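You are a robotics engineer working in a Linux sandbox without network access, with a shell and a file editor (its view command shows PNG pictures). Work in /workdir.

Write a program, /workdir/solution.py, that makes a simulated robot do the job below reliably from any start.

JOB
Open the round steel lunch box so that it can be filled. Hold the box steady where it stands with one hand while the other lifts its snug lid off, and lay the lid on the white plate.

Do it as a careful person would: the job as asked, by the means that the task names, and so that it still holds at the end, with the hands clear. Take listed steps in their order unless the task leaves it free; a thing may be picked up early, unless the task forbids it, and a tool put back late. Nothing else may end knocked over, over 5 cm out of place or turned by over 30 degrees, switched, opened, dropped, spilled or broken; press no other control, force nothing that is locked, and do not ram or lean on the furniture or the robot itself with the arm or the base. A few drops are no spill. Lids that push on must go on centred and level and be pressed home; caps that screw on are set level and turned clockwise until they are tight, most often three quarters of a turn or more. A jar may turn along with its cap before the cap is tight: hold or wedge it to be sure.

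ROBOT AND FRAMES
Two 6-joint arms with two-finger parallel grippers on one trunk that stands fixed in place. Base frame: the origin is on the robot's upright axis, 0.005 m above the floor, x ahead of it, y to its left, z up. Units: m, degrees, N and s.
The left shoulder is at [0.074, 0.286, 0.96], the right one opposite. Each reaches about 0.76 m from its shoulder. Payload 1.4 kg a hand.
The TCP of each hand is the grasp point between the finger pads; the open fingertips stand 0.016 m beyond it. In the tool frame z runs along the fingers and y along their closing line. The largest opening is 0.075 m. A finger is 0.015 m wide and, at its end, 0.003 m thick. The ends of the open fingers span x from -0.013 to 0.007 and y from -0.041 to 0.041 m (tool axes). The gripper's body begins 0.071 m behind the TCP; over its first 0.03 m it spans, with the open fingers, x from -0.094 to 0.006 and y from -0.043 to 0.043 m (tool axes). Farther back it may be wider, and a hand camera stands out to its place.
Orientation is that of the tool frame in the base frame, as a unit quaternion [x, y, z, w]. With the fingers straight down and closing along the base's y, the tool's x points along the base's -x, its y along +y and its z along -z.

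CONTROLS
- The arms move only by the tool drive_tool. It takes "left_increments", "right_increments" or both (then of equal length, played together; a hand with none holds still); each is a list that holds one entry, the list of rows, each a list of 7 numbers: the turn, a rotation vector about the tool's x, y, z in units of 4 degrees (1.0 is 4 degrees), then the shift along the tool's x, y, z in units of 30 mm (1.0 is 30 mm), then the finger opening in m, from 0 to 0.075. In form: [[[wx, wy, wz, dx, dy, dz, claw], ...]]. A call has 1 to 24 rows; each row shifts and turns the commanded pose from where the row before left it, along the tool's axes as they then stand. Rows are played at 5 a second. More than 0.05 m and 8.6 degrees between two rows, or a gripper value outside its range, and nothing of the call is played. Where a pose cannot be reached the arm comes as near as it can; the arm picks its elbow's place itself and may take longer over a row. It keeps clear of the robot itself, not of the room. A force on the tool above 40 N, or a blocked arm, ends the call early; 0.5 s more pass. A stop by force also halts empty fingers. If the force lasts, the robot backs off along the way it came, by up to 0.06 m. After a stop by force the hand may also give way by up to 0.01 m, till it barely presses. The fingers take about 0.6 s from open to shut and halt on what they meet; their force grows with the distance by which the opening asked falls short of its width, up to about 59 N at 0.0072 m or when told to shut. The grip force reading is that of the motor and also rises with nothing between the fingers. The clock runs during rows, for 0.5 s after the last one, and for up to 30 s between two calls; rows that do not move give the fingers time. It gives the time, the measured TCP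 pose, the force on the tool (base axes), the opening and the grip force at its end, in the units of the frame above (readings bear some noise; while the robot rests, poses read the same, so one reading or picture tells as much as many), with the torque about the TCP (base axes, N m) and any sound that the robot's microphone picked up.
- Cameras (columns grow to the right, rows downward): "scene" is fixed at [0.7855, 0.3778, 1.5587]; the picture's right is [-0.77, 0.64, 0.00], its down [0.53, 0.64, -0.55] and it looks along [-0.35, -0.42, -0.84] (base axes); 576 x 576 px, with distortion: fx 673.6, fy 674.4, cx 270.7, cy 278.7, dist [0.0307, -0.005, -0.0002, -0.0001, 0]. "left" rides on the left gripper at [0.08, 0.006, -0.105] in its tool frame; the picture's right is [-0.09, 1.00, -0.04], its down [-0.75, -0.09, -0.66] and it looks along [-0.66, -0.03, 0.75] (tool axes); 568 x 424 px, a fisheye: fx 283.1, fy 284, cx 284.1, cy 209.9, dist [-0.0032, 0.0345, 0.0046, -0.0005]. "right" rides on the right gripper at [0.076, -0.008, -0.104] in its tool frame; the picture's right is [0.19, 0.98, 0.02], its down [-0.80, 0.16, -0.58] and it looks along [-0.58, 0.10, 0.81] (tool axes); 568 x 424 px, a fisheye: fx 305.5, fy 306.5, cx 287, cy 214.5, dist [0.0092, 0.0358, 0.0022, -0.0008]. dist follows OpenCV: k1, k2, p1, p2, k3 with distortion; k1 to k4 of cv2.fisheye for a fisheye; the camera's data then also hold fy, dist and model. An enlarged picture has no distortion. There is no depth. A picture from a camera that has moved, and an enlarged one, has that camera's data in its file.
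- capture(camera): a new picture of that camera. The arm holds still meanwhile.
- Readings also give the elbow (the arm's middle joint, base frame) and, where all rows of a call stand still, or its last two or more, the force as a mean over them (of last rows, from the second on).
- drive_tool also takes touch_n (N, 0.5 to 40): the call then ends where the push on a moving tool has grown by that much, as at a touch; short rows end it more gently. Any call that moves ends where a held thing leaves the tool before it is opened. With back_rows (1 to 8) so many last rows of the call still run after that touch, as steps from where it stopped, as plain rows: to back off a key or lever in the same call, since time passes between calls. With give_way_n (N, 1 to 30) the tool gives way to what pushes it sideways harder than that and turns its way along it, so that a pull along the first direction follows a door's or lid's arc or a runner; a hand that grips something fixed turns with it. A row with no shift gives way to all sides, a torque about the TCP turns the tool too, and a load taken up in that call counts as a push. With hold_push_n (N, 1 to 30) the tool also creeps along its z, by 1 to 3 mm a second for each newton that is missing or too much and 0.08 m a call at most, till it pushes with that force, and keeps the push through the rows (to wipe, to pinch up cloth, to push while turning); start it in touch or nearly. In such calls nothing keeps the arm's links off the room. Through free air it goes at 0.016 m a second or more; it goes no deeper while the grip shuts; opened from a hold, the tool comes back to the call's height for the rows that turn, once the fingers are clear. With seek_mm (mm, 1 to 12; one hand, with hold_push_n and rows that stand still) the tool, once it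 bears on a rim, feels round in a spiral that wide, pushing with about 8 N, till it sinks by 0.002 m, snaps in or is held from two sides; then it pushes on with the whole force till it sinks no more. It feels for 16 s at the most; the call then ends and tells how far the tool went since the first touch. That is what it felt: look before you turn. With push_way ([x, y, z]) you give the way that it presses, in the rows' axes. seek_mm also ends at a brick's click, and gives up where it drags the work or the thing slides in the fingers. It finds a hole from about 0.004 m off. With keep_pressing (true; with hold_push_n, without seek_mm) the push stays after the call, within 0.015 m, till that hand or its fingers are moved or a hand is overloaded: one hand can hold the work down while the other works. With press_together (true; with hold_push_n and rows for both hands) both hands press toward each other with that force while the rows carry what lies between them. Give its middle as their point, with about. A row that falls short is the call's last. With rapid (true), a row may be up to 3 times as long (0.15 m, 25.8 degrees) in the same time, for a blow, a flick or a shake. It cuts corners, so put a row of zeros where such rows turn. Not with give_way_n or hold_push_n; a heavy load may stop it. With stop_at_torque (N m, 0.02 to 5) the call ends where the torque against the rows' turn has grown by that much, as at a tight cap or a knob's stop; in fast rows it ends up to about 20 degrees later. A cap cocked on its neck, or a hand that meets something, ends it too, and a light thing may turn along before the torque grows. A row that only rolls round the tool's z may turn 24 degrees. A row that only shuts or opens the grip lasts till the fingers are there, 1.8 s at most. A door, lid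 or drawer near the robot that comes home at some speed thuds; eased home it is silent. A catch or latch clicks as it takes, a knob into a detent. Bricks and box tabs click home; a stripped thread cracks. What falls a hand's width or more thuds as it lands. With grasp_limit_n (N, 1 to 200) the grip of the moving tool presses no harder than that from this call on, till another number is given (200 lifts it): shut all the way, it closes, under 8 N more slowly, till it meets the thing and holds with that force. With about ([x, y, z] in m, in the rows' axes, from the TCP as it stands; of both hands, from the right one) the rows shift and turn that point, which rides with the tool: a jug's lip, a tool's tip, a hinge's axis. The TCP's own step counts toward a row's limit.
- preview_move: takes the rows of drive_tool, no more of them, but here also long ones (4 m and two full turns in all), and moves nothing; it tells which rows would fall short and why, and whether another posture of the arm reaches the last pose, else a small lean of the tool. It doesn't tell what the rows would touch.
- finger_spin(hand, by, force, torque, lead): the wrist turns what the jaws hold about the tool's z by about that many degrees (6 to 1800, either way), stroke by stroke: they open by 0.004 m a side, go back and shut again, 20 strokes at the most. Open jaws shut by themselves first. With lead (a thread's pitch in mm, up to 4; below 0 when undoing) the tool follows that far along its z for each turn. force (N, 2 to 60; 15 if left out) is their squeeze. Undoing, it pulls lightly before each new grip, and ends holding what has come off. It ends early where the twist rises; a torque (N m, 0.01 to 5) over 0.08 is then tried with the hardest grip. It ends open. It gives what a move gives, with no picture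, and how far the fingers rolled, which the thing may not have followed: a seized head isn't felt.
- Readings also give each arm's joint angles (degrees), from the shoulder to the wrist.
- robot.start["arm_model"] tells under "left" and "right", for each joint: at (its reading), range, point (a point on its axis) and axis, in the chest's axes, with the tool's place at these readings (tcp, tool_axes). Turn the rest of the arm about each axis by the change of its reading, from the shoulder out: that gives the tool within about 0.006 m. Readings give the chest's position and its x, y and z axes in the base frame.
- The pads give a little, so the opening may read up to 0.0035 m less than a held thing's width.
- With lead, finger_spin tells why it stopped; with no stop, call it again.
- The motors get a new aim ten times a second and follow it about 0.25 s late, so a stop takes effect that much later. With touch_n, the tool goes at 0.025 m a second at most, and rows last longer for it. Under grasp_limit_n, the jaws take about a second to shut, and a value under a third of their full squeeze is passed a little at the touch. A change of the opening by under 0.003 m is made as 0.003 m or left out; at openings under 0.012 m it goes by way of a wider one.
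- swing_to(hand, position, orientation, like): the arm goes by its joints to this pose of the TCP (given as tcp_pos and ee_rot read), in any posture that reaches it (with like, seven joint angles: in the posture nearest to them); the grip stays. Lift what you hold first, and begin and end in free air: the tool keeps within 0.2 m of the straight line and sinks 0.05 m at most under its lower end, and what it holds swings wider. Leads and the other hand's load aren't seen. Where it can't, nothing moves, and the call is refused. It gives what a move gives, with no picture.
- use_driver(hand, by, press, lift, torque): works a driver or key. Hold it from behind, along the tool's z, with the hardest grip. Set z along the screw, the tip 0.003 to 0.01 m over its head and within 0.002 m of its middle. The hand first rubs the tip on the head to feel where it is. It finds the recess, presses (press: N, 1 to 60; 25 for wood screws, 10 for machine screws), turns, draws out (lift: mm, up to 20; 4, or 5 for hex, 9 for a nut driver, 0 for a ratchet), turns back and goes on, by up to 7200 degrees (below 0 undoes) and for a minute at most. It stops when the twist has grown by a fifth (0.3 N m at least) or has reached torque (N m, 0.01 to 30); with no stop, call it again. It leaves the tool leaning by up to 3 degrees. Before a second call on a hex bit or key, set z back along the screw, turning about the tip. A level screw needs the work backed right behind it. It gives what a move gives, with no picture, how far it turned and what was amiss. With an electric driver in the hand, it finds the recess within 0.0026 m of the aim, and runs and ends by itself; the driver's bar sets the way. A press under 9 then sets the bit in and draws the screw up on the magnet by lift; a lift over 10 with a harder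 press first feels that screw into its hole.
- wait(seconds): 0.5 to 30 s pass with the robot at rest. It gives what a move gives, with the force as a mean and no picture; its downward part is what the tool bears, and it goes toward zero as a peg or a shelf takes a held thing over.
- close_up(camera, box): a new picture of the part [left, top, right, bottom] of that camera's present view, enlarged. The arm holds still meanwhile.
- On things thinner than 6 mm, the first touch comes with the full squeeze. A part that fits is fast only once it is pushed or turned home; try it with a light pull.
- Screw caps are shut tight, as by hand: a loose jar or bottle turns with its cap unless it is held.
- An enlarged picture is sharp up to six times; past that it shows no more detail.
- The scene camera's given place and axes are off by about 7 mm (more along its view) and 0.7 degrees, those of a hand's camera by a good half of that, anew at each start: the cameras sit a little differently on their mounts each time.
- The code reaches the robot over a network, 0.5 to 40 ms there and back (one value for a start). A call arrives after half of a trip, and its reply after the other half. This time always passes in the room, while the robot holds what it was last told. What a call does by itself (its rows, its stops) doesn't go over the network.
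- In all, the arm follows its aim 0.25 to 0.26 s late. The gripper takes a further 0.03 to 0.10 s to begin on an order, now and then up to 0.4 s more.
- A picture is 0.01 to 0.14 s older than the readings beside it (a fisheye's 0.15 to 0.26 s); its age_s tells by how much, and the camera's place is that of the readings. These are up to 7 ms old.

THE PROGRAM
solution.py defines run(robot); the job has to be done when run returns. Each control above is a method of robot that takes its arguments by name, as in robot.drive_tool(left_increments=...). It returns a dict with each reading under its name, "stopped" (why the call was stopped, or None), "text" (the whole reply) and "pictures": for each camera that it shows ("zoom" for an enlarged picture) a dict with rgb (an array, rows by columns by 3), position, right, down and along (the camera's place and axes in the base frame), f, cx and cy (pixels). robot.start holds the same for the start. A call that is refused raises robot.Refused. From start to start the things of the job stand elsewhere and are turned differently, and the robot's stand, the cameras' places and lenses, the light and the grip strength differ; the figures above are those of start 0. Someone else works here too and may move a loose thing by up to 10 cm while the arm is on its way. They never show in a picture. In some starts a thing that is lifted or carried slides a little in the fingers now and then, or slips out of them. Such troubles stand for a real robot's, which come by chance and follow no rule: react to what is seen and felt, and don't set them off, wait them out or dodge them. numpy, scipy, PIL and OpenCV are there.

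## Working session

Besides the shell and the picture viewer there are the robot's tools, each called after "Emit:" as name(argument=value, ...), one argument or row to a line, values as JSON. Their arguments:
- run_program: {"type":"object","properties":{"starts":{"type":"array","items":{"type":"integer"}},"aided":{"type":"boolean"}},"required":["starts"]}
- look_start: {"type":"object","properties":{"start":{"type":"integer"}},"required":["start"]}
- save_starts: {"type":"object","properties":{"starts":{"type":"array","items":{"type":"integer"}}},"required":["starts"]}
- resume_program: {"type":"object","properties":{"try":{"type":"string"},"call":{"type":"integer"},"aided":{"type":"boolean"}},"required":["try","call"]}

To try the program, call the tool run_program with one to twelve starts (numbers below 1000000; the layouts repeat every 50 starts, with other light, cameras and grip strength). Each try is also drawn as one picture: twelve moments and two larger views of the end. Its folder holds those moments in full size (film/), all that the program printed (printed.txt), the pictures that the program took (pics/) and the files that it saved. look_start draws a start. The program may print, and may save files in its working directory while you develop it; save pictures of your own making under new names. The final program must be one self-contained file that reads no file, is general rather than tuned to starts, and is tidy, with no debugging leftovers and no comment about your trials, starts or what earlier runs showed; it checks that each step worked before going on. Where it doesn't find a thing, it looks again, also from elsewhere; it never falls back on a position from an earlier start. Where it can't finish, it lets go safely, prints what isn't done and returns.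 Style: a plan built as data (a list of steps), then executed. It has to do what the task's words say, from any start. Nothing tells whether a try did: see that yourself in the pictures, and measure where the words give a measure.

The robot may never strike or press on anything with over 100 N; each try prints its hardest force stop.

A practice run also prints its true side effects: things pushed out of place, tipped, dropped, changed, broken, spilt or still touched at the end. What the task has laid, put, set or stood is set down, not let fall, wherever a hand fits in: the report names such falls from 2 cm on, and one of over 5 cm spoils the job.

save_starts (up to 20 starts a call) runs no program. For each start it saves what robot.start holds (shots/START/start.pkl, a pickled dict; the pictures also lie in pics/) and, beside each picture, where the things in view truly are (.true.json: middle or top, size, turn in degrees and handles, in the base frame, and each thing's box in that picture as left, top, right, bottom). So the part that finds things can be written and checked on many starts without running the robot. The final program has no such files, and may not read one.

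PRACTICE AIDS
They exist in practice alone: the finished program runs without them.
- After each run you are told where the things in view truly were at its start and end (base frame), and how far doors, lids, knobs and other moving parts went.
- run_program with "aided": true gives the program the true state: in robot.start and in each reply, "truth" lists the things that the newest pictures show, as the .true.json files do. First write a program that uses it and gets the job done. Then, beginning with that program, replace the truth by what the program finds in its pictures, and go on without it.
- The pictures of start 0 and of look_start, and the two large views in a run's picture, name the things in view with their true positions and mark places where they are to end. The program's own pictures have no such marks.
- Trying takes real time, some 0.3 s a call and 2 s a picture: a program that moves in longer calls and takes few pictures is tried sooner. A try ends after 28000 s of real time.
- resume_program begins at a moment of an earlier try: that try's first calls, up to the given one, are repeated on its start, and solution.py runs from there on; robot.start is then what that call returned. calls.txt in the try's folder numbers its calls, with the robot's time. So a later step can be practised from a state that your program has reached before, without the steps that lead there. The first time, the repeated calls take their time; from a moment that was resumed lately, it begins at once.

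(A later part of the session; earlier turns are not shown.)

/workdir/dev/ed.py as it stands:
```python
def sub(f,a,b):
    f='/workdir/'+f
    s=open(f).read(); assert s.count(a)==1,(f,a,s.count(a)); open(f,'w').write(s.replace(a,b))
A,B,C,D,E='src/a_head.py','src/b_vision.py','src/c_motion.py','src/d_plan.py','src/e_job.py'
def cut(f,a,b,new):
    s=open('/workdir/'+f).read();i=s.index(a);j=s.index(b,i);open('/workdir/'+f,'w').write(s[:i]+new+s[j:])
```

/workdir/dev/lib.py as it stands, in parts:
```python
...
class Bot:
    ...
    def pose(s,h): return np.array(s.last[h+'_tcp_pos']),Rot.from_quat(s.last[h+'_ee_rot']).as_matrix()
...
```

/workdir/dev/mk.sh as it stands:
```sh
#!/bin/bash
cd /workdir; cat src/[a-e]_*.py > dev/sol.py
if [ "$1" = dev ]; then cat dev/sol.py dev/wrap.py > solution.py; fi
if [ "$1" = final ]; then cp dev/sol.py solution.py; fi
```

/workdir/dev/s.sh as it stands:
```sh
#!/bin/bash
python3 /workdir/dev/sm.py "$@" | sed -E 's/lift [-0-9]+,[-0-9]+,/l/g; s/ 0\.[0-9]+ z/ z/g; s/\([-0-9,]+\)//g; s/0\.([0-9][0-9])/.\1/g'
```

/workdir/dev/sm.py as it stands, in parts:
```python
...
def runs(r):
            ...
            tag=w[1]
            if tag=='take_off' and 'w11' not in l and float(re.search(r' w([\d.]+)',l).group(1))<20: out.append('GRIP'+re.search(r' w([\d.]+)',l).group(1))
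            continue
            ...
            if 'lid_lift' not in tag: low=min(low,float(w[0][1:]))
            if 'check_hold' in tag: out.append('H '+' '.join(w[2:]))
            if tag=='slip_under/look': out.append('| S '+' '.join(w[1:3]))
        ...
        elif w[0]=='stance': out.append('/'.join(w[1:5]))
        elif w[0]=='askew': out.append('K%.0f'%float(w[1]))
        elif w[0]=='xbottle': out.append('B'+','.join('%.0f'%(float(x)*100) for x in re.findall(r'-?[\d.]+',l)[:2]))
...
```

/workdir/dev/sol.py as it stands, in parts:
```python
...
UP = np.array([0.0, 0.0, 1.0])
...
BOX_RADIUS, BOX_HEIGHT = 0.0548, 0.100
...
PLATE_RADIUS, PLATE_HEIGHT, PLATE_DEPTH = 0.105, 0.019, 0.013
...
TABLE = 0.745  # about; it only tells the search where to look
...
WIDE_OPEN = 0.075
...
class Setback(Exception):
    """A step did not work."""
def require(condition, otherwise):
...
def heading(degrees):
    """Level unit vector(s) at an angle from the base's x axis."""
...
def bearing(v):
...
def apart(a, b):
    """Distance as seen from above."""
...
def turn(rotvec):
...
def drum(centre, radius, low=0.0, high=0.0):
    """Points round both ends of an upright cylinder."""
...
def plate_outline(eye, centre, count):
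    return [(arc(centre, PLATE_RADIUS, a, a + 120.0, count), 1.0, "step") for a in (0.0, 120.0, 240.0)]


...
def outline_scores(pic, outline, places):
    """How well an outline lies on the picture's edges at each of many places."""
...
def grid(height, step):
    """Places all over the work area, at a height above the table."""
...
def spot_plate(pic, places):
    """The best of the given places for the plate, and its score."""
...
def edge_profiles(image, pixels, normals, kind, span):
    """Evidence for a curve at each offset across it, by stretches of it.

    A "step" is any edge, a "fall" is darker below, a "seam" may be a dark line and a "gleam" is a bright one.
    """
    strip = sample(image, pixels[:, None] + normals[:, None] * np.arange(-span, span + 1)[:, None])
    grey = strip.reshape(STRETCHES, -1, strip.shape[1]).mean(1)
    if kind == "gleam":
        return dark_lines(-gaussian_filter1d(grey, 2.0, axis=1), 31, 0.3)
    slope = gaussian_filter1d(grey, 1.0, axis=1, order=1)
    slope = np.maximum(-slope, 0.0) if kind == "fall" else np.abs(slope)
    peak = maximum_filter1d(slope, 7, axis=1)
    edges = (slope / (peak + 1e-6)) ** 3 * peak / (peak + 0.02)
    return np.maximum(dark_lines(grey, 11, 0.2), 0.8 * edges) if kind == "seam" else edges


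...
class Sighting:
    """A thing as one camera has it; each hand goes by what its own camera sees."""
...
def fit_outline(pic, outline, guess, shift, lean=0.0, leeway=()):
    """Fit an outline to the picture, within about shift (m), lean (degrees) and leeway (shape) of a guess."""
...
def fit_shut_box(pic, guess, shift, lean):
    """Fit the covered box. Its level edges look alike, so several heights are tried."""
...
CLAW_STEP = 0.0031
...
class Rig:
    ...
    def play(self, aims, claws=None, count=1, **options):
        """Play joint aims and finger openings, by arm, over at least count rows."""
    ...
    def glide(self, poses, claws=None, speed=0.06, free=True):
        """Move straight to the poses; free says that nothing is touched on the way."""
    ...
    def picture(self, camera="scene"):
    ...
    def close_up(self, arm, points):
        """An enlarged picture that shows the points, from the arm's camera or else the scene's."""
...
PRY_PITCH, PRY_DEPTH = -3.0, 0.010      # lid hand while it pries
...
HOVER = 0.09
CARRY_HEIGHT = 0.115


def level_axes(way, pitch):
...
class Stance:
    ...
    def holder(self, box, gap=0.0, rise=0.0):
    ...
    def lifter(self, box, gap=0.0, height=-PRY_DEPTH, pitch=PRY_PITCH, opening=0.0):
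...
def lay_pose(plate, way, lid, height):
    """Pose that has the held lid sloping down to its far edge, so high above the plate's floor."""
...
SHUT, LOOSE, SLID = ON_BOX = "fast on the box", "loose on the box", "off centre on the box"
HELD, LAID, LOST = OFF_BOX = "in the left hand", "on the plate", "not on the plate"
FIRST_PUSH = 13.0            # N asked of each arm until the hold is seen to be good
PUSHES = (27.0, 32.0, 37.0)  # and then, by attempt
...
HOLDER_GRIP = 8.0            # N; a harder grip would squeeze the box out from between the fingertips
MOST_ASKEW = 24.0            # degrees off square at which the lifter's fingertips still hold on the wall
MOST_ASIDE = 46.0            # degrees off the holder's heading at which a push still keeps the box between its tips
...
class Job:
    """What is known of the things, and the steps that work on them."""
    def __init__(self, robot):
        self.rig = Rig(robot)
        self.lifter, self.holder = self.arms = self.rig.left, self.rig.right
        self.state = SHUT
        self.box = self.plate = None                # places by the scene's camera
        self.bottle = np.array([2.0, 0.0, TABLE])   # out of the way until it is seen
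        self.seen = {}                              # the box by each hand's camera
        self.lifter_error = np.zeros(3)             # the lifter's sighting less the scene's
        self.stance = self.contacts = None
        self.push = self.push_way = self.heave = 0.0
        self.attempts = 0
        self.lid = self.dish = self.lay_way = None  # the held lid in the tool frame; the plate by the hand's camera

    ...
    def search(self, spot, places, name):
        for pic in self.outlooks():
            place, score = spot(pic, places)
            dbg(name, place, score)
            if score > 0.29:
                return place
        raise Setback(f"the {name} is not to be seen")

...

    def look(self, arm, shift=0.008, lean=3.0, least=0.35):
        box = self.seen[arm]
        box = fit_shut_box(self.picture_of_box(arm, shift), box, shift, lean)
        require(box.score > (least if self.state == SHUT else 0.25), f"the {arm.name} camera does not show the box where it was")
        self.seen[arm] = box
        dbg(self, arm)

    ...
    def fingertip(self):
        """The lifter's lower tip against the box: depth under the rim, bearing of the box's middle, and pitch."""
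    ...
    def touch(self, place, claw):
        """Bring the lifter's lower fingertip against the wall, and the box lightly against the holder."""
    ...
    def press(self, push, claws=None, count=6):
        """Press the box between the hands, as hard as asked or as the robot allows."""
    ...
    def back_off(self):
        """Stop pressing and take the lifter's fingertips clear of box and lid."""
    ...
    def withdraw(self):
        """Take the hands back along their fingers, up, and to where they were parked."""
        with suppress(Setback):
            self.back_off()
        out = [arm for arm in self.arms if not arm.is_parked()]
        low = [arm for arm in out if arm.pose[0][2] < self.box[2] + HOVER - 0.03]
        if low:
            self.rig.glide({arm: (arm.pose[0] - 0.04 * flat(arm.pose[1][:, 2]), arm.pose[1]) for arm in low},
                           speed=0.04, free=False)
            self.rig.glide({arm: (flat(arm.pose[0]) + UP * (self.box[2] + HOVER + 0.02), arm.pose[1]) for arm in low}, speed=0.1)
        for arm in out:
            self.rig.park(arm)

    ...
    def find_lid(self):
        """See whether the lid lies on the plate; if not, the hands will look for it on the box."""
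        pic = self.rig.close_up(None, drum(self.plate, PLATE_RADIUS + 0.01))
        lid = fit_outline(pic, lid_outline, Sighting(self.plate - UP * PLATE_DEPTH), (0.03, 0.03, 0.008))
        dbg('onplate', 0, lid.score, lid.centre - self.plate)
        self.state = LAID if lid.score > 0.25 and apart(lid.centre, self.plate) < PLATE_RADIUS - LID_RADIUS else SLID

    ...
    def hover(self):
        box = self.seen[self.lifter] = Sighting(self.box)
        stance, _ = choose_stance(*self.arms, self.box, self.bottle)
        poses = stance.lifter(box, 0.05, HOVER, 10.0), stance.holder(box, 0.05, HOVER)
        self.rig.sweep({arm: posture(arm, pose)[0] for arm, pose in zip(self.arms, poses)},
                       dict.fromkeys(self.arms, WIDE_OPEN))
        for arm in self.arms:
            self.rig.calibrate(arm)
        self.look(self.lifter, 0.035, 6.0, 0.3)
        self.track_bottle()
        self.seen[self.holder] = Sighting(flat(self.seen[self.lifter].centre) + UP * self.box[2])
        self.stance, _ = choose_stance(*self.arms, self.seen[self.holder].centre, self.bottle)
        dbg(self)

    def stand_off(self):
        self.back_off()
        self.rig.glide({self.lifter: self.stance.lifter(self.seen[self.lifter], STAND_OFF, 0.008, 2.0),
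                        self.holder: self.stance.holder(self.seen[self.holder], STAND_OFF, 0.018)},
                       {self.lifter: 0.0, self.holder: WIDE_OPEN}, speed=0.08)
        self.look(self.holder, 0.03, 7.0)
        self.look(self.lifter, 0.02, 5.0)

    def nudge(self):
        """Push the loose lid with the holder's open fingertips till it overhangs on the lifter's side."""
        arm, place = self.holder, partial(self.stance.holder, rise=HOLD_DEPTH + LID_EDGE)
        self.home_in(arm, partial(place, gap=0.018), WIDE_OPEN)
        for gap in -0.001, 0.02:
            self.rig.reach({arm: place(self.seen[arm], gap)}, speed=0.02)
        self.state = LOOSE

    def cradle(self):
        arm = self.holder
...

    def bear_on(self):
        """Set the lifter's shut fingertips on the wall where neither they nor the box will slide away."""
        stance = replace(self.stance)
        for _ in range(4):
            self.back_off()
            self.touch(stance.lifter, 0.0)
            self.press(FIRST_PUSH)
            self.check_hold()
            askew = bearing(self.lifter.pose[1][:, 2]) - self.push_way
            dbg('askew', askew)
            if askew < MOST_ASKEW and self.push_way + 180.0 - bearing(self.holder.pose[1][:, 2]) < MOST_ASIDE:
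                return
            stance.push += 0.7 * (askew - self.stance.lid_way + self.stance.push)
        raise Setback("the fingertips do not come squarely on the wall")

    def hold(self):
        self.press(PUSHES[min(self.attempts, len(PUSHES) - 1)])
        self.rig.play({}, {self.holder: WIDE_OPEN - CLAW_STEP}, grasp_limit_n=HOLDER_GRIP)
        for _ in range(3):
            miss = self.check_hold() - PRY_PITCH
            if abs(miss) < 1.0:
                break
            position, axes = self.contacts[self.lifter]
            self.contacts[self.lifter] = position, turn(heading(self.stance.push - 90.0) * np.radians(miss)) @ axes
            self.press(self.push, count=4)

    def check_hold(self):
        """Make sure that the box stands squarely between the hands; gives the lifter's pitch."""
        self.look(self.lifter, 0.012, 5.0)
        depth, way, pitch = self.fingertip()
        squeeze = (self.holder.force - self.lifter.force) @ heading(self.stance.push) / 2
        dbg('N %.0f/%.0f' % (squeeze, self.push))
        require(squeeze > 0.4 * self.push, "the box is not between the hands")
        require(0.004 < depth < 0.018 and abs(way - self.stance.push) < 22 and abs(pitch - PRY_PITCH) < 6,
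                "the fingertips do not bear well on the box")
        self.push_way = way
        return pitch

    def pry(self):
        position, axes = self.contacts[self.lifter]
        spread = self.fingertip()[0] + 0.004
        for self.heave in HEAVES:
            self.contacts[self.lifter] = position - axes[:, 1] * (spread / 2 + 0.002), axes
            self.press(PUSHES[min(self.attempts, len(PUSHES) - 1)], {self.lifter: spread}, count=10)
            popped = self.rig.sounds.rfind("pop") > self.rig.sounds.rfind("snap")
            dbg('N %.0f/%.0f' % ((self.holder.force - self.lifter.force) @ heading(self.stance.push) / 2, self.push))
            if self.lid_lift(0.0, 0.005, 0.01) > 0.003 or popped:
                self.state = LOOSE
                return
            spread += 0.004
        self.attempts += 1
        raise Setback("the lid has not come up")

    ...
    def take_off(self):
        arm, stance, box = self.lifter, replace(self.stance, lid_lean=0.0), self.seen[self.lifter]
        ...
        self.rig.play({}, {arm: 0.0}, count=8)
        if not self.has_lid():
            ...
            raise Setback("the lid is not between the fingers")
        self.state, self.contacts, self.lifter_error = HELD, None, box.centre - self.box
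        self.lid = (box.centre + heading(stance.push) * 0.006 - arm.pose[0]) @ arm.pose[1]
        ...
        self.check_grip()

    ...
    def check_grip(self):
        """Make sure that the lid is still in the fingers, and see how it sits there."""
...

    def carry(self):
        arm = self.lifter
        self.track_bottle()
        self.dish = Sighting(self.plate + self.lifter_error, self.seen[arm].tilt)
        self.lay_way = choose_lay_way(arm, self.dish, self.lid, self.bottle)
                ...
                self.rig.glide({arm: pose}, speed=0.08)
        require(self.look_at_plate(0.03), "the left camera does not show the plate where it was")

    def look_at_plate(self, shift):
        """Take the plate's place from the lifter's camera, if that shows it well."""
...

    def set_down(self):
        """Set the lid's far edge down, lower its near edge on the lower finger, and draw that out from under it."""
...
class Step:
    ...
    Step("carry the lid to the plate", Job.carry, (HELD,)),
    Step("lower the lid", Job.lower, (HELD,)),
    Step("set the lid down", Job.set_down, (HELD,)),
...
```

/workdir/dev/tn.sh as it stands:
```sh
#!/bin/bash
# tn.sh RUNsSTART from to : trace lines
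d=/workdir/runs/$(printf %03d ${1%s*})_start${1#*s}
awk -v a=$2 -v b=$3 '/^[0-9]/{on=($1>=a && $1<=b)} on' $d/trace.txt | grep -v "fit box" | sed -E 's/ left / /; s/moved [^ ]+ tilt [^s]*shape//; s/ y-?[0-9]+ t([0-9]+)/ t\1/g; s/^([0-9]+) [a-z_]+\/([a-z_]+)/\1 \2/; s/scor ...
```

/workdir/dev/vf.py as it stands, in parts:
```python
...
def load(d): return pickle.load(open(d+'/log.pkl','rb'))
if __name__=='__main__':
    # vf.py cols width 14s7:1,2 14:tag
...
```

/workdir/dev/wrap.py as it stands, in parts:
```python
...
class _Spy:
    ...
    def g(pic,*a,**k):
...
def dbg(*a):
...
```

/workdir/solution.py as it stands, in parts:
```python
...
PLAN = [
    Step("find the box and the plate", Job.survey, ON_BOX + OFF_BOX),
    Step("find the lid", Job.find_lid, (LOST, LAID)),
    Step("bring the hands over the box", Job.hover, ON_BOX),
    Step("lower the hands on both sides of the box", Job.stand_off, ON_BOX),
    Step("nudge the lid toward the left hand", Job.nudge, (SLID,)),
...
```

View /workdir/dev/m1.png

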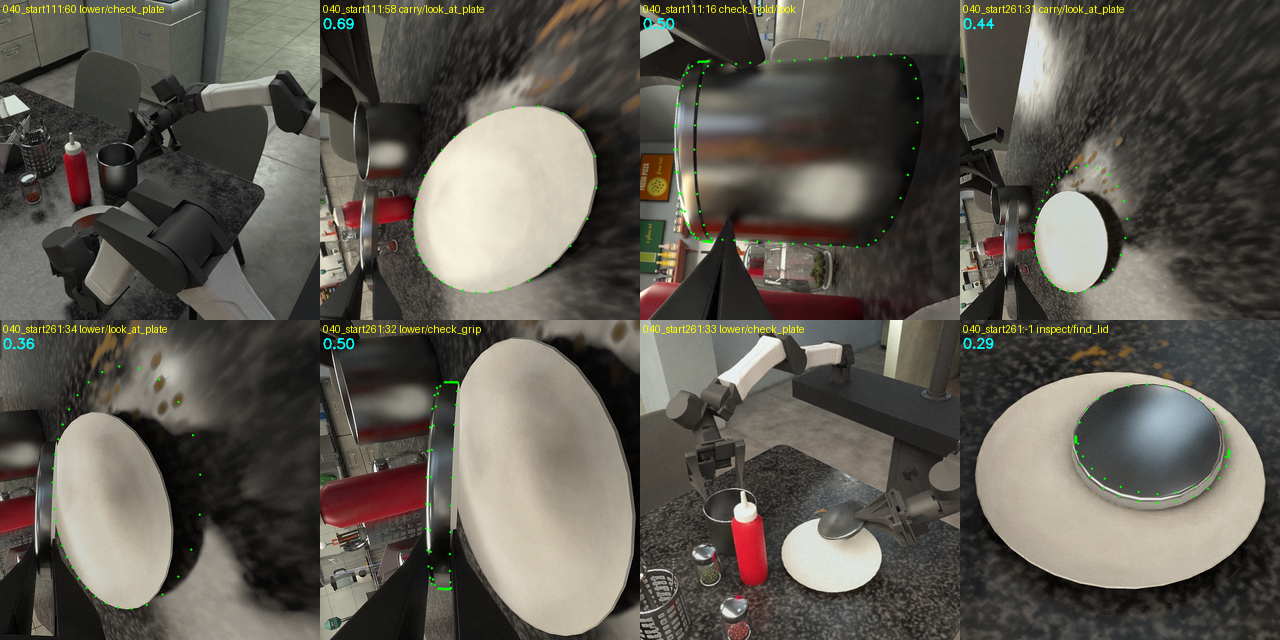

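```bash
cd /workdir && bash dev/tn.sh 40s205 26 72 | cut -c1-150 | sed -E 's/box [^|]*//'; python3 - <<'EOF'
import pickle,numpy as np,re
np.set_printoptions(precision=1,suppress=True,linewidth=160)
for n,a,q0,aims,q1,_ in pickle.load(open('/workdir/runs/040_start205/j.pkl','rb')):
    if 26<=n<=58 and a=='left': print(n,aims[-1],q1)
EOF
```

```text
27 home_in L 681,21,858 F -10,2,6 w0.0 g41 
28 look PIC 15 | s0.49 r63 z-9.3 a-78 p-3.6
30 press L 678,13,858 F -6,2,2 w0.0 g42 
32 press L 669,1,860 F 9,7,-5 w0.0 g42 
33 look PIC 16 | s0.49 r57 z-8.4 a-64 p-4.3 | N 6/13 | askew 8.459401024210372
35 relax L 668,1,859 F 4,9,-3 w0.0 g42 
37 press L 676,10,859 F 1,-0,-1 w0.0 g41 
39 back_off L 671,27,856 F 8,-3,-5 w0.0 g41 
41 home_in L 686,14,854 F -9,1,2 w0.0 g41 
43 home_in L 685,13,856 F -0,0,0 w0.0 g41 
45 home_in L 686,14,857 F 6,-2,-2 w0.0 g41 
46 look PIC 17 | s0.52 r58 z-10.4 a-76 p-4.1
48 home_in L 694,23,856 F -10,2,4 w0.0 g41 
49 look PIC 18 | s0.53 r63 z-9.1 a-84 p-2.4
51 press L 687,13,850 F -10,4,4 w0.0 g41 
53 press L 689,8,853 F -11,13,3 w0.0 g41 
54 look PIC 19 | s0.51 r56 z-17.5 a-80 p-2.6 | N 12/13 | askew 26.59375927322069
56 relax L 689,8,853 F -10,12,2 w0.0 g41 
58 press L 688,14,849 F 2,-1,-2 w0.0 g41 
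60 back_off L 682,30,844 F -1,-0,-0 w0.0 g41 
62 home_in L 686,14,859 F -2,1,-2 w0.0 g41 
64 home_in L 687,16,860 F -9,2,3 w0.0 g41 
65 look PIC 20 | s0.53 r58 z-8.4 a-75 p-2.8
67 home_in L 690,22,857 F -7,1,2 w0.0 g41 
68 look PIC 21 | s0.53 r62 z-10.6 a-79 p-2.5
70 press L 682,10,852 F -6,2,2 w0.0 g41 
72 press L 681,6,853 F 8,8,-5 w0.0 g42 
27 [ 12.4  89.5  47.6 -53.8  49.8  99. ] [ 12.2  88.5  48.1 -53.8  49.4  98.4]
30 [ 14.   88.5  48.  -53.6  49.2  98.4] [ 12.9  88.8  47.7 -53.9  49.5  98.6]
32 [ 18.   87.7  48.  -52.9  47.9  97.9] [ 14.   88.4  48.3 -54.5  48.6  98.5]
37 [ 13.1  88.9  47.6 -53.3  49.7  98.4] [ 13.2  88.7  47.4 -53.2  49.1  98.4]
39 [ 11.4  85.1  54.  -57.1  47.2  99.1] [ 11.6  86.3  53.5 -56.8  48.   98.9]
41 [ 13.1  90.7  43.6 -48.9  50.4  98. ] [ 12.8  90.2  44.  -49.6  49.9  98.4]
43 [ 13.1  90.1  44.  -50.8  51.   99.5] [ 12.9  90.1  44.4 -50.3  50.4  99.1]
45 [ 13.   90.   44.4 -51.3  51.4  99.2] [ 12.9  90.1  44.6 -51.1  50.9  99.1]
48 [ 11.6  92.5  39.2 -46.1  48.7  97.9] [ 11.7  91.3  40.6 -47.1  49.4  98. ]
51 [ 13.5  91.3  40.4 -46.9  49.2  98. ] [ 12.7  91.6  41.2 -47.2  49.2  98. ]
53 [ 17.5  90.5  39.5 -46.3  48.4  97.7] [ 13.1  91.6  39.8 -45.   49.5  97.7]
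58 [ 12.7  90.8  41.  -47.4  49.1  98.1] [ 12.7  91.5  41.3 -46.7  49.4  97.7]
```

```bash
cd /workdir && python3 - <<'EOF'
import sys,re
sys.path.insert(0,'/workdir/dev')
from ed import *
sub(B,'''a, a + 120.0, count), 1.0, "step") for a in''','''a, a + 120.0, count), 1.0, "fall") for a in''')
sub(B,'a "fall" is darker below,','a "fall" is darker below or outside,')
sub(B,'''a "seam" may be a dark line and a "gleam" is a bright one.''','''a "seam" may be a dark line and a "gleam"
    is a bright one.''')
sub(E,'''        self.lifter_error = np.zeros(3)             # the lifter's sighting less the scene's
''','''        self.misses = []                            # places where the lifter's camera showed no box
''')
sub(E,'self.state, self.contacts, self.lifter_error = HELD, None, box.centre - self.box','self.state, self.contacts = HELD, None')
sub(E,'if score > 0.29:','if score > 0.24 + 0.04 * sum(apart(place, miss) < 0.02 for miss in self.misses):')
sub(E,'''        self.look(self.lifter, 0.035, 6.0, 0.3)
''','''        self.misses.append(self.box)
        self.look(self.lifter, 0.035, 6.0, 0.3)
        self.misses.pop()
''')
cut(E,'    def bear_on(self):','    def pry(self):','''    def bear_on(self):
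        """Set the lifter's shut fingertips on the wall where neither they nor the box will slide away."""
        stance = replace(self.stance)
        for _ in range(5):
            self.back_off()
            self.touch(stance.lifter, 0.0)
            self.press(FIRST_PUSH)
            if self.bears_well(0.0):
                return
            stance.push += 0.35 * (self.stance.push - self.push_way)
        raise Setback("they do not come squarely on the wall")

    def hold(self):
        self.press(PUSHES[min(self.attempts, len(PUSHES) - 1)])
        self.rig.play({}, {self.holder: WIDE_OPEN - CLAW_STEP}, grasp_limit_n=HOLDER_GRIP)
        for _ in range(3):
            require(self.bears_well(4.0), "it does not stand squarely between the hands")
            miss = self.fingertip()[2] - PRY_PITCH
            if abs(miss) < 1.0:
                break
            position, axes = self.contacts[self.lifter]
            self.contacts[self.lifter] = position, turn(heading(self.stance.push - 90.0) * np.radians(miss)) @ axes
            self.press(self.push, count=4)

    def bears_well(self, slack):
        """Look and feel whether the box is pressed squarely between the hands, with some degrees of slack."""
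        self.look(self.lifter, 0.012, 5.0)
        depth, self.push_way, pitch = self.fingertip()
        askew = bearing(self.lifter.pose[1][:, 2]) - self.push_way
        aside = self.push_way + 180.0 - bearing(self.holder.pose[1][:, 2])
        squeeze = (self.holder.force - self.lifter.force) @ heading(self.stance.push) / 2
        dbg('N %.0f/%.0f' % (squeeze, self.push))
        dbg('askew %.0f/%.0f' % (askew, aside))
        return (squeeze > 0.4 * self.push and 0.004 < depth < 0.017 + slack / 2000 and abs(pitch - PRY_PITCH) < 6.0
                and abs(askew) < MOST_ASKEW + slack and abs(aside) < MOST_ASIDE + slack)

''')
cut(E,'        self.dish = Sighting(self.plate + self.lifter_error','        self.lay_way =','''        self.dish = Sighting(self.plate + UP * (box.centre[2] - self.box[2]), box.tilt)
''')
sub(E,'''    def carry(self):
        arm = self.lifter
''','''    def carry(self):
        arm, box = self.lifter, self.seen[self.lifter]
''')
cut(E,'        require(self.look_at_plate(0.03)','    def set_down(self):','''
    def picture_of_plate(self, shift):
        return self.rig.close_up(self.lifter, drum(self.dish.centre, PLATE_RADIUS + shift))

    def sight_plate(self):
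        pic, expected = self.picture_of_plate(0.08), self.dish.centre
        places = grid(expected[2] - TABLE, 0.003)
        place, score = spot_plate(pic, places[apart(places, expected) < 0.12])
        dbg('spot', score, place - expected)
        dish = fit_outline(pic, plate_outline, replace(self.dish, centre=place), 0.025, 4.0)
        require(dish.score > 0.42 and apart(dish.centre, expected) < 0.06, "it is not where it was")
        self.dish = dish

    def lower(self):
        self.rig.glide({self.lifter: lay_pose(self.dish, self.lay_way, self.lid, 0.035)}, speed=0.04)
        self.check_grip()
        dish = fit_outline(self.picture_of_plate(0.02), plate_outline, self.dish, 0.01, 4.0)
        if dish.score > 0.38:
            self.dish = dish
        else:
            require(outline_scores(self.rig.picture(), plate_outline, self.plate) > 0.3, "the plate is not where it was")

''')
sub(E,'''    Step("lower the lid",''','''    Step("see the plate under the lid", Job.sight_plate, (HELD,)),
    Step("lower the lid",''')
sub('dev/sm.py',"'K%.0f'%float(w[1])","'K'+w[1]")
sub('dev/sm.py',"if 'check_hold' in tag: out.append('H '+' '.join(w[2:]))","if 'bears_well' in tag: out.append('H'+w[2][1:])")
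sub('dev/sm.py',"'w11' not in l","'w11' not in l and 'w12' not in l")
EOF
bash dev/mk.sh dev; cat > dev/t22.py <<'EOF'
import sys,os,re
sys.path.insert(0,os.path.dirname(__file__))
from vf import *
from multiprocessing import Pool
def job(d):
    E=[e for e in load(d) if 'look_at_plate' in e['tag']][:2]
    if len(E)<2: return ''
    o=d.split('start')[-1]
    e=E[0];_,_,g,r=e['fits'][-1];G=Sighting(g['centre'],g['tilt'])
    places=grid(G.centre[2]-TABLE,0.003);p,s=spot_plate(e['pic'],places[apart(places,G.centre)<0.12])
    f=fit_outline(e['pic'],plate_outline,replace(G,centre=p),0.025,4.0)
    o+=' spot %.2f %.0f fit %.2f (%.2f) d%.0f'%(s,apart(p,f.centre)*1000,f.score,r['score'],np.linalg.norm(f.centre-r['centre'])*1000)
    e=E[1];_,_,g,r=e['fits'][-1];G=Sighting(g['centre'],g['tilt'])
    o+=' 2nd %.2f (%.2f) false %.2f'%(fit_outline(e['pic'],plate_outline,G,0.01,4).score,r['score'],max(fit_outline(e['pic'],plate_outline,replace(G,centre=G.centre+0.07*heading(a)),0.01,4).score for a in(0,90,180,270.)))
    return o
if __name__=='__main__':
    print('\n'.join(Pool(2).map(job,[d for a in sys.argv[1:] for d in runs(a)])))
EOF
python3 dev/t22.py 36 40
```

```text
150 spot 0.35 9 fit 0.64 (0.67) d1 2nd 0.46 (0.46) false 0.20
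151 spot 0.43 11 fit 0.70 (0.67) d0 2nd 0.52 (0.53) false 0.23
153 spot 0.47 3 fit 0.73 (0.73) d0 2nd 0.58 (0.59) false 0.21
154 spot 0.34 8 fit 0.73 (0.73) d0 2nd 0.32 (0.46) false 0.19
155 spot 0.20 16 fit 0.52 (0.52) d1 2nd 0.34 (0.36) false 0.20
157 spot 0.56 1 fit 0.71 (0.71) d0 2nd 0.47 (0.47) false 0.22
158 spot 0.35 5 fit 0.57 (0.57) d0 2nd 0.56 (0.56) false 0.19
160 spot 0.49 3 fit 0.72 (0.72) d0 2nd 0.42 (0.48) false 0.25

171 spot 0.30 13 fit 0.70 (0.69) d0 2nd 0.53 (0.53) false 0.20
172 spot 0.39 8 fit 0.74 (0.74) d0 2nd 0.57 (0.57) false 0.25
176 spot 0.56 1 fit 0.70 (0.72) d0 2nd 0.63 (0.63) false 0.25
111 spot 0.43 2 fit 0.69 (0.69) d0 2nd 0.71 (0.70) false 0.18
172 spot 0.28 17 fit 0.73 (0.73) d0 2nd 0.59 (0.59) false 0.24
205 spot 0.35 10 fit 0.62 (0.61) d0 2nd 0.49 (0.50) false 0.27
211 spot 0.45 3 fit 0.74 (0.74) d0 2nd 0.38 (0.39) false 0.24
222 spot 0.28 15 fit 0.72 (0.71) d0 2nd 0.59 (0.59) false 0.21
261 spot 0.61 5 fit 0.71 (0.44) d44 2nd 0.31 (0.36) false 0.21
```

```bash
cd /workdir && python3 - <<'EOF'
import sys,re
sys.path.insert(0,'/workdir/dev')
from ed import *
sub(E,'''        if dish.score > 0.38:
            self.dish = dish
        else:
            require(outline_scores(self.rig.picture(), plate_outline, self.plate) > 0.3, "the plate is not where it was")
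''','''        require(dish.score > 0.3 or outline_scores(self.rig.picture(), plate_outline, self.plate) > 0.3,
                "the plate is not where it was")
        if dish.score > 0.38:
            self.dish = dish
''')
EOF
bash dev/mk.sh dev
cat > dev/x6.py <<'EOF'

import os
_st=int(os.getcwd().split('start')[-1].split('/')[0])
def _after(action,f):
    done=[]
    for s in PLAN:
        if s.action is action:
            def g(self):
                action(self)
                if not done: done.append(1);f(self)
            s.action=g
def _box(v):
    def f(j): j.box=j.box+[*v,0]
    return f
def _seen(v):
    def f(j):
        for a in j.arms: j.seen[a].centre=j.seen[a].centre+[*v,0]
    return f
def _plate(j): j.plate=j.plate+[-0.03,0.085,0]
def _drop(j): j.rig.play({},{j.lifter:0.05},4);j.rig.play({},{j.lifter:0.0},5);j.check_grip()
{200:lambda:(_after(Job.survey,_box([0.04,0.05])),_after(Job.pry,_plate)),
 203:lambda:(_after(Job.survey,_box([-0.09,-0.03])),_after(Job.take_off,_drop)),
 206:lambda:(_after(Job.hover,_seen([0.0,-0.06])),_after(Job.carry,_drop)),
 210:lambda:(_after(Job.hover,_seen([0.05,0.03])),_after(Job.take_off,_drop)),
}[_st]()
EOF
cat dev/x6.py >> solution.py
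```

```text
(no output)
```

Emit:
run_program(
  starts=[200,203,206,210],
  aided=true,
)

```text
start 200: the program ran to its end; ended at 118 s after 147 calls; force stops 0; side effects: none; picture: runs/041_start200/film.png
truly, at the start (base frame, m): steel lunch box middle [0.6, -0.083, 0.79], turned -58.0 degrees; snack plate middle [0.572, 0.115, 0.749], turned -5.0 degrees; lunch box lid middle [0.6, -0.083, 0.848], turned -58.0 degrees
truly, at the end (base frame, m): steel lunch box middle [0.601, -0.085, 0.79], turned -59.0 degrees; snack plate middle [0.572, 0.115, 0.749], turned -5.0 degrees; lunch box lid middle [0.576, 0.118, 0.751], turned -25.0 degrees
Could not bring the hands over the box: the left camera does not show the box where it was
Could not see the plate under the lid: it is not where it was
Done: the box is open and its lid lies on the plate.

start 203: the program ran to its end; ended at 168 s after 194 calls; force stops 0; side effects: none; picture: runs/041_start203/film.png
truly, at the start (base frame, m): steel lunch box middle [0.62, -0.035, 0.791], turned -35.0 degrees; snack plate middle [0.53, 0.22, 0.75], turned -2.0 degrees; lunch box lid middle [0.62, -0.035, 0.849], turned -35.0 degrees
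truly, at the end (base frame, m): steel lunch box middle [0.621, -0.035, 0.791], turned -33.0 degrees; snack plate middle [0.53, 0.22, 0.75], turned -2.0 degrees; lunch box lid middle [0.533, 0.219, 0.752], turned -1.0 degrees
Could not bring the hands over the box: the left camera does not show the box where it was
Could not grip the lid and lift it off: the lid has slipped out
Done: the box is open and its lid lies on the plate.

start 206: the program ran to its end; ended at 316 s after 349 calls; force stops 0; side effects: none; picture: runs/041_start206/film.png
truly, at the start (base frame, m): steel lunch box middle [0.61, -0.032, 0.797], turned -88.0 degrees; snack plate middle [0.562, 0.249, 0.756], turned 2.0 degrees; lunch box lid middle [0.61, -0.032, 0.855], turned -88.0 degrees
truly, at the end (base frame, m): steel lunch box middle [0.623, -0.037, 0.797], turned -103.0 degrees; snack plate middle [0.564, 0.246, 0.756], turned 3.0 degrees; lunch box lid middle [0.578, 0.224, 0.758], turned 122.0 degrees
Could not set the left fingertips under the lid's edge: the left hand is not where it was sent
Could not find the box and the plate: the left hand is not where it was sent
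Could not carry the lid to the plate: the lid has slipped out
Could not grip the lid and lift it off: the lid is not between the fingers
Could not get a finger under the lid: the fingertip has not lifted the lid's edge
Could not lower the hands on both sides of the box: the left camera does not show the box where it was
Could not take the box between the right fingertips: the right camera does not show the box where it was
Could not lower the hands on both sides of the box: the right camera does not show the box where it was
Not done: the lid has not been seen lying on the plate. It was last taken to be fast on the box.

start 210: the program ran to its end; ended at 315 s after 369 calls; force stops 0; side effects: tiffin was pushed out of place; picture: runs/041_start210/film.png
truly, at the start (base frame, m): steel lunch box middle [0.548, -0.039, 0.792], turned -60.0 degrees; snack plate middle [0.579, 0.159, 0.751], turned -6.0 degrees; lunch box lid middle [0.548, -0.039, 0.85], turned -60.0 degrees
truly, at the end (base frame, m): steel lunch box middle [0.542, 0.03, 0.792], turned -59.0 degrees; snack plate middle [0.583, 0.18, 0.751], turned -11.0 degrees; lunch box lid middle [0.536, 0.047, 0.849], turned -58.0 degrees
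Could not set the left fingertips under the lid's edge: the left camera does not show the box where it was
Could not grip the lid and lift it off: the lid has slipped out
Could not get a finger under the lid: the fingertip has not lifted the lid's edge
Could not take the box between the right fingertips: the right camera does not show the box where it was
Could not take the box between the right fingertips: the right camera does not show the box where it was
Could not take the box between the right fingertips: the right camera does not show the box where it was
Could not take the box between the right fingertips: the right camera does not show the box where it was
Could not take the box between the right fingertips: the right camera does not show the box where it was
Not done: the lid has not been seen lying on the plate. It was last taken to be fast on the box.
```

```bash
cd /workdir && cat > dev/tl.sh <<'EOF'
#!/bin/bash
# looks only: tl.sh RUNsSTART from to
d=/workdir/runs/$(printf %03d ${1%s*})_start${1#*s}
python3 - $d $2 $3 <<'P'
import sys,re
o=[];n=0
for l in open(sys.argv[1]+'/trace.txt'):
    w=l.split()
    if l[0].isdigit():
        n=int(w[0]);cur=l
    elif w[0]=='fit' and w[1]!='finger' and int(sys.argv[2])<=n<=int(sys.argv[3]):
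        c=cur.split();m=re.search(r'box (\S+),\d+ .*lid (\S+)',cur)
        print(n,c[1].split('/')[0],c[3],c[4][0],'mv',w[4],w[-1],*(m.groups() if m else ()))
P
EOF
bash dev/tl.sh 41s206 0 50; grep onplate runs/041_start206/trace.txt; echo; bash dev/tl.sh 41s210 0 45; echo ...; bash dev/tl.sh 41s210 120 235; python3 dev/vf.py 4 320 "41s206:stand_off#0,stand_off#1,find_lid#0" "41s210:stand_off#0,stand_off#1,stand_off#4,stand_off#5,cradle#2" 2>&1 | tail -3
```

```text
12 hover 7 l mv 33,-2,-5 0.39 610,-32 610,-32,855
18 stand_off 11 r mv -5,65,0 0.68 612,-37 612,-37,855
19 stand_off 12 l mv 24,12,4 0.40 612,-37 612,-37,855
22 cradle 13 r mv 1,2,1 0.48 612,-37 612,-37,855
29 home_in 14 r mv 1,1,-0 0.43 612,-37 612,-37,855
49 hover 22 l mv 29,-3,-4 0.38 622,-39 622,-39,855
      onplate 0 0.20901875869449346 [ 0.015 -0.023 -0.006]

12 hover 7 l mv 18,2,0 0.44 548,-39 548,-39,850
18 stand_off 11 r mv -49,-14,4 0.52 551,-23 551,-23,850
19 stand_off 12 l mv -8,-1,1 0.37 551,-23 551,-23,850
22 cradle 13 r mv -0,-2,-1 0.46 550,-22 550,-22,850
25 home_in 14 r mv 1,-0,-1 0.42 550,-22 550,-22,850
28 home_in 15 l mv -6,-7,9 0.28 550,-22 550,-22,850
...
120 take_off 41 l mv -1,2,-4 0.50 553,-20 544,-7,905
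135 find_lid 46 s mv -8,-49,1 0.07 553,-19 548,3,849
142 hover 49 l mv 22,16,-2 0.33 553,-19 548,3,849
148 stand_off 53 r mv -7,6,2 0.40 553,-19 548,3,849
149 stand_off 54 l mv -6,-11,-1 0.43 553,-19 548,3,849
152 home_in 55 r mv -3,3,2 0.39 553,-19 548,4,849
159 home_in 56 r mv -3,-1,-1 0.37 552,-18 547,4,849
166 home_in 57 r mv -2,1,0 0.38 550,-17 546,5,849
179 cradle 58 r mv 0,5,-8 0.27 548,-7 544,14,849
186 home_in 59 r mv 2,-4,-5 0.33 546,6 542,21,849
191 home_in 60 r mv 0,-0,-1 0.31 546,7 542,21,849
198 home_in 61 l mv -3,6,2 0.32 546,5 542,19,849
205 home_in 62 l mv -2,8,1 0.31 545,5 542,19,849
208 home_in 63 l mv 1,4,-0 0.31 545,6 541,19,849
211 slip_under 64 l mv -1,-4,-1 0.31 545,6 541,19,849
214 slip_under 65 l mv 1,0,5 0.31 547,4 543,11,855
234 hover 73 l mv 12,2,-1 0.37 546,8 540,27,849
```

View /workdir/dev/m1.png

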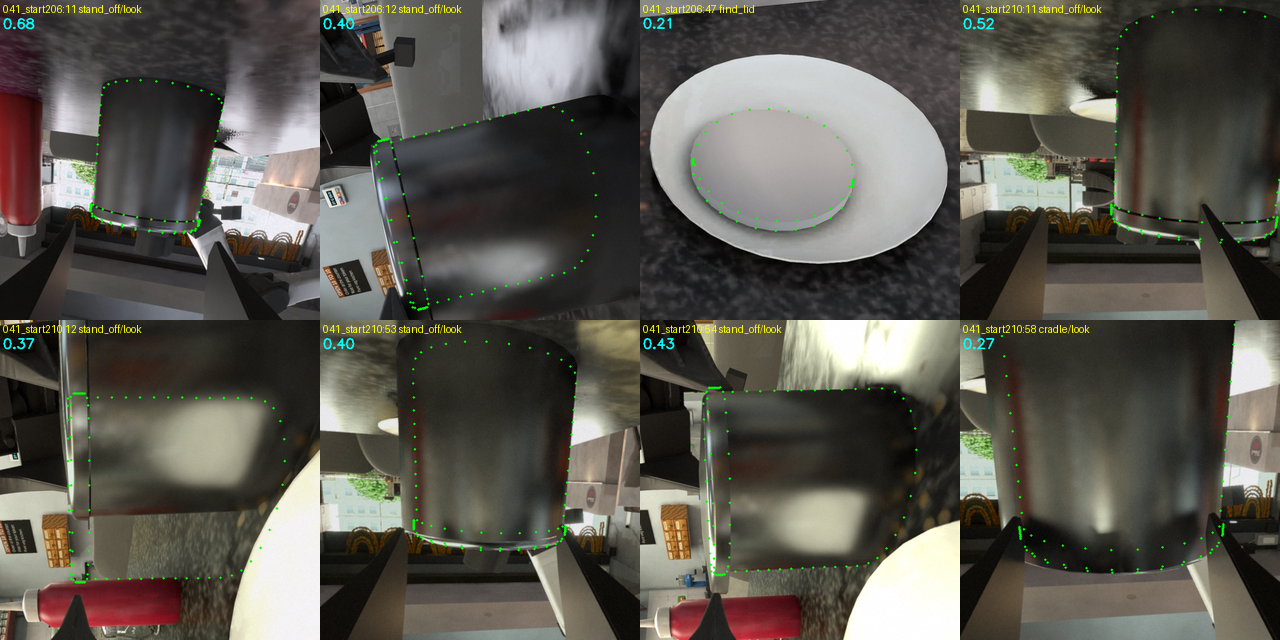

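```bash
cd /workdir && cat > dev/t23.py <<'EOF'
import sys,os,re
sys.path.insert(0,os.path.dirname(__file__))
from vf import *
import sol
from multiprocessing import Pool
def job(a):
    d,i=a;e=load(d)[i];name,kw,g,r=e['fits'][-1]
    G=Sighting(g['centre'],g['tilt']);sh,le={'hover':(.035,6),'stand':(.025,6)}.get(e['tag'][:5],(.008,3))
    sol.box_outline=body_outline
    s=fit_shut_box(e['pic'],G,sh,le)
    return f"{d.split('start')[-1]}:{i}{e['cam'][0]} {r['score']:.2f} {s.score:.2f} d{((s.centre-r['centre'])*1000).round()}"
if __name__=='__main__':
    J=[(runs('41s210')[0],i) for i in (49,53,54,55,57,58,60,61,64)]+[(runs('36s161')[0],i) for i in (19,22,34,38,39,40,41,44)]+[(runs('35s21')[0],23),(runs('35s24')[0],15),(runs('35s26')[0],28),(runs('35s16')[0],19)]
    print('\n'.join(Pool(2).map(job,J)).replace('. ',' ').replace('.]',']'))
    D=[]
    for a in('35','36','37','40'):
        for d in runs(a):
            E=[e['fits'][-1][3]['centre'] for e in load(d) if e['tag'] in('stand_off/look','close_in/look')][:2]
            D.append(apart(*E))
    print((np.sort(D)*1000).round())
EOF
python3 dev/t23.py | paste - - -
```

```text
210:49l 0.33 0.45 d[ -2 -12  -0]	210:53r 0.40 0.49 d[  5 -20   3]	210:54l 0.43 0.51 d[-1  1 12]
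210:55r 0.39 0.48 d[ 1 -1  9]	210:57r 0.38 0.48 d[0 1 7]	210:58r 0.27 0.46 d[  5 -18   4]
210:60r 0.31 0.48 d[ 1 -0 10]	210:61l 0.32 0.42 d[-3 11  6]	210:64l 0.31 0.41 d[-0  0  3]
161:19l 0.31 0.39 d[ 1 -0  7]	161:22l 0.31 0.39 d[-0 -0  7]	161:34l 0.46 0.62 d[ 4 -4 -6]
161:38r 0.43 0.47 d[ 1  2 -4]	161:39l 0.44 0.50 d[-1  0  0]	161:40r 0.31 0.44 d[ 1  1 -1]
161:41r 0.35 0.46 d[ 0  0 -0]	161:44l 0.38 0.42 d[-1  3 -1]	21:23l 0.36 0.44 d[ 0  1 14]
24:15l 0.39 0.45 d[-1  2  0]	26:28l 0.41 0.48 d[ 0  0 10]	16:19l 0.53 0.57 d[ 0 -0 -1]
[ 1.  5.  5.  6.  6.  6.  6.  8.  8.  8.  8.  8.  8.  9.  9.  9.  9. 10.	 10. 12. 13. 13. 14. 14. 14. 14. 14. 15. 16. 16. 16. 17. 20. 20. 25.]	
```

```bash
cd /workdir && python3 - <<'EOF'
import sys,re
sys.path.insert(0,'/workdir/dev')
from ed import *
sub(E,'''    def look(self, arm, shift=0.008, lean=3.0, least=0.35):''','''    def look(self, arm, shift=0.008, lean=3.0, slack=0.0):''')
sub(E,'box.score > (least if self.state == SHUT else 0.25),','box.score > self.least_score - slack,')
sub(E,'0.035, 6.0, 0.3)','0.035, 6.0, slack=0.04)')
sub(E,'''        self.stance = self.contacts = None
''','''        self.least_score = 0.35                     # of a sighting; less once a loose lid may hide the rim
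        self.stance = self.contacts = None
''')
sub(E,'''                self.state = LOOSE
                return
''','''                self.state, self.least_score = LOOSE, 0.26
                return
''')
sub(E,'''        self.look(self.lifter, 0.02, 5.0)
''','''        self.look(self.lifter, 0.02, 5.0)
        require(apart(*(box.centre for box in self.seen.values())) < 0.035, "the hands' cameras disagree on its place")
''')
sub(E,'lid.score > 0.25 and','lid.score > 0.16 and')
sub(E,'self.bears_well(4.0)','self.bears_well(3.0)')
sub(E,'arm.pose[0][2] < self.box[2] + HOVER - 0.03]','arm.pose[0][2] < SAFE_HEIGHT - 0.05]')
sub(E,'UP * (self.box[2] + HOVER + 0.02), arm.pose[1])','UP * SAFE_HEIGHT, arm.pose[1])')
sub(D,'CARRY_HEIGHT = 0.115\n','CARRY_HEIGHT = 0.115\nSAFE_HEIGHT = TABLE + BOX_HEIGHT + 0.11\n')
sub('dev/mk.sh','cp dev/sol.py solution.py','grep -v "dbg(" dev/sol.py > solution.py')
EOF
bash dev/mk.sh dev; for d in runs/03[3567]_start* runs/04[01]_start*; do grep -h -E "^ +\[" $d/trace.txt | head -2| tr -d '[]' | awk 'NR==2{printf "%.0f,%.0f ", $4-x,$6-z} {x=$4;z=$6}'; done
```

```text
-1,5 -0,2 -1,4 0,0 1,-0 0,1 -1,2 -0,1 -0,2 -1,1 -0,3 0,-0 1,1 0,1 -1,3 -1,3 -0,1 0,-0 -7,3 -2,2 0,1 0,2 0,0 -0,6 -0,3 -0,2 -0,3 -1,1 6,-4 -0,4 -0,-0 -0,3 5,-3 5,-3 -1,2 -0,2 -0,2 1,-6 
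```

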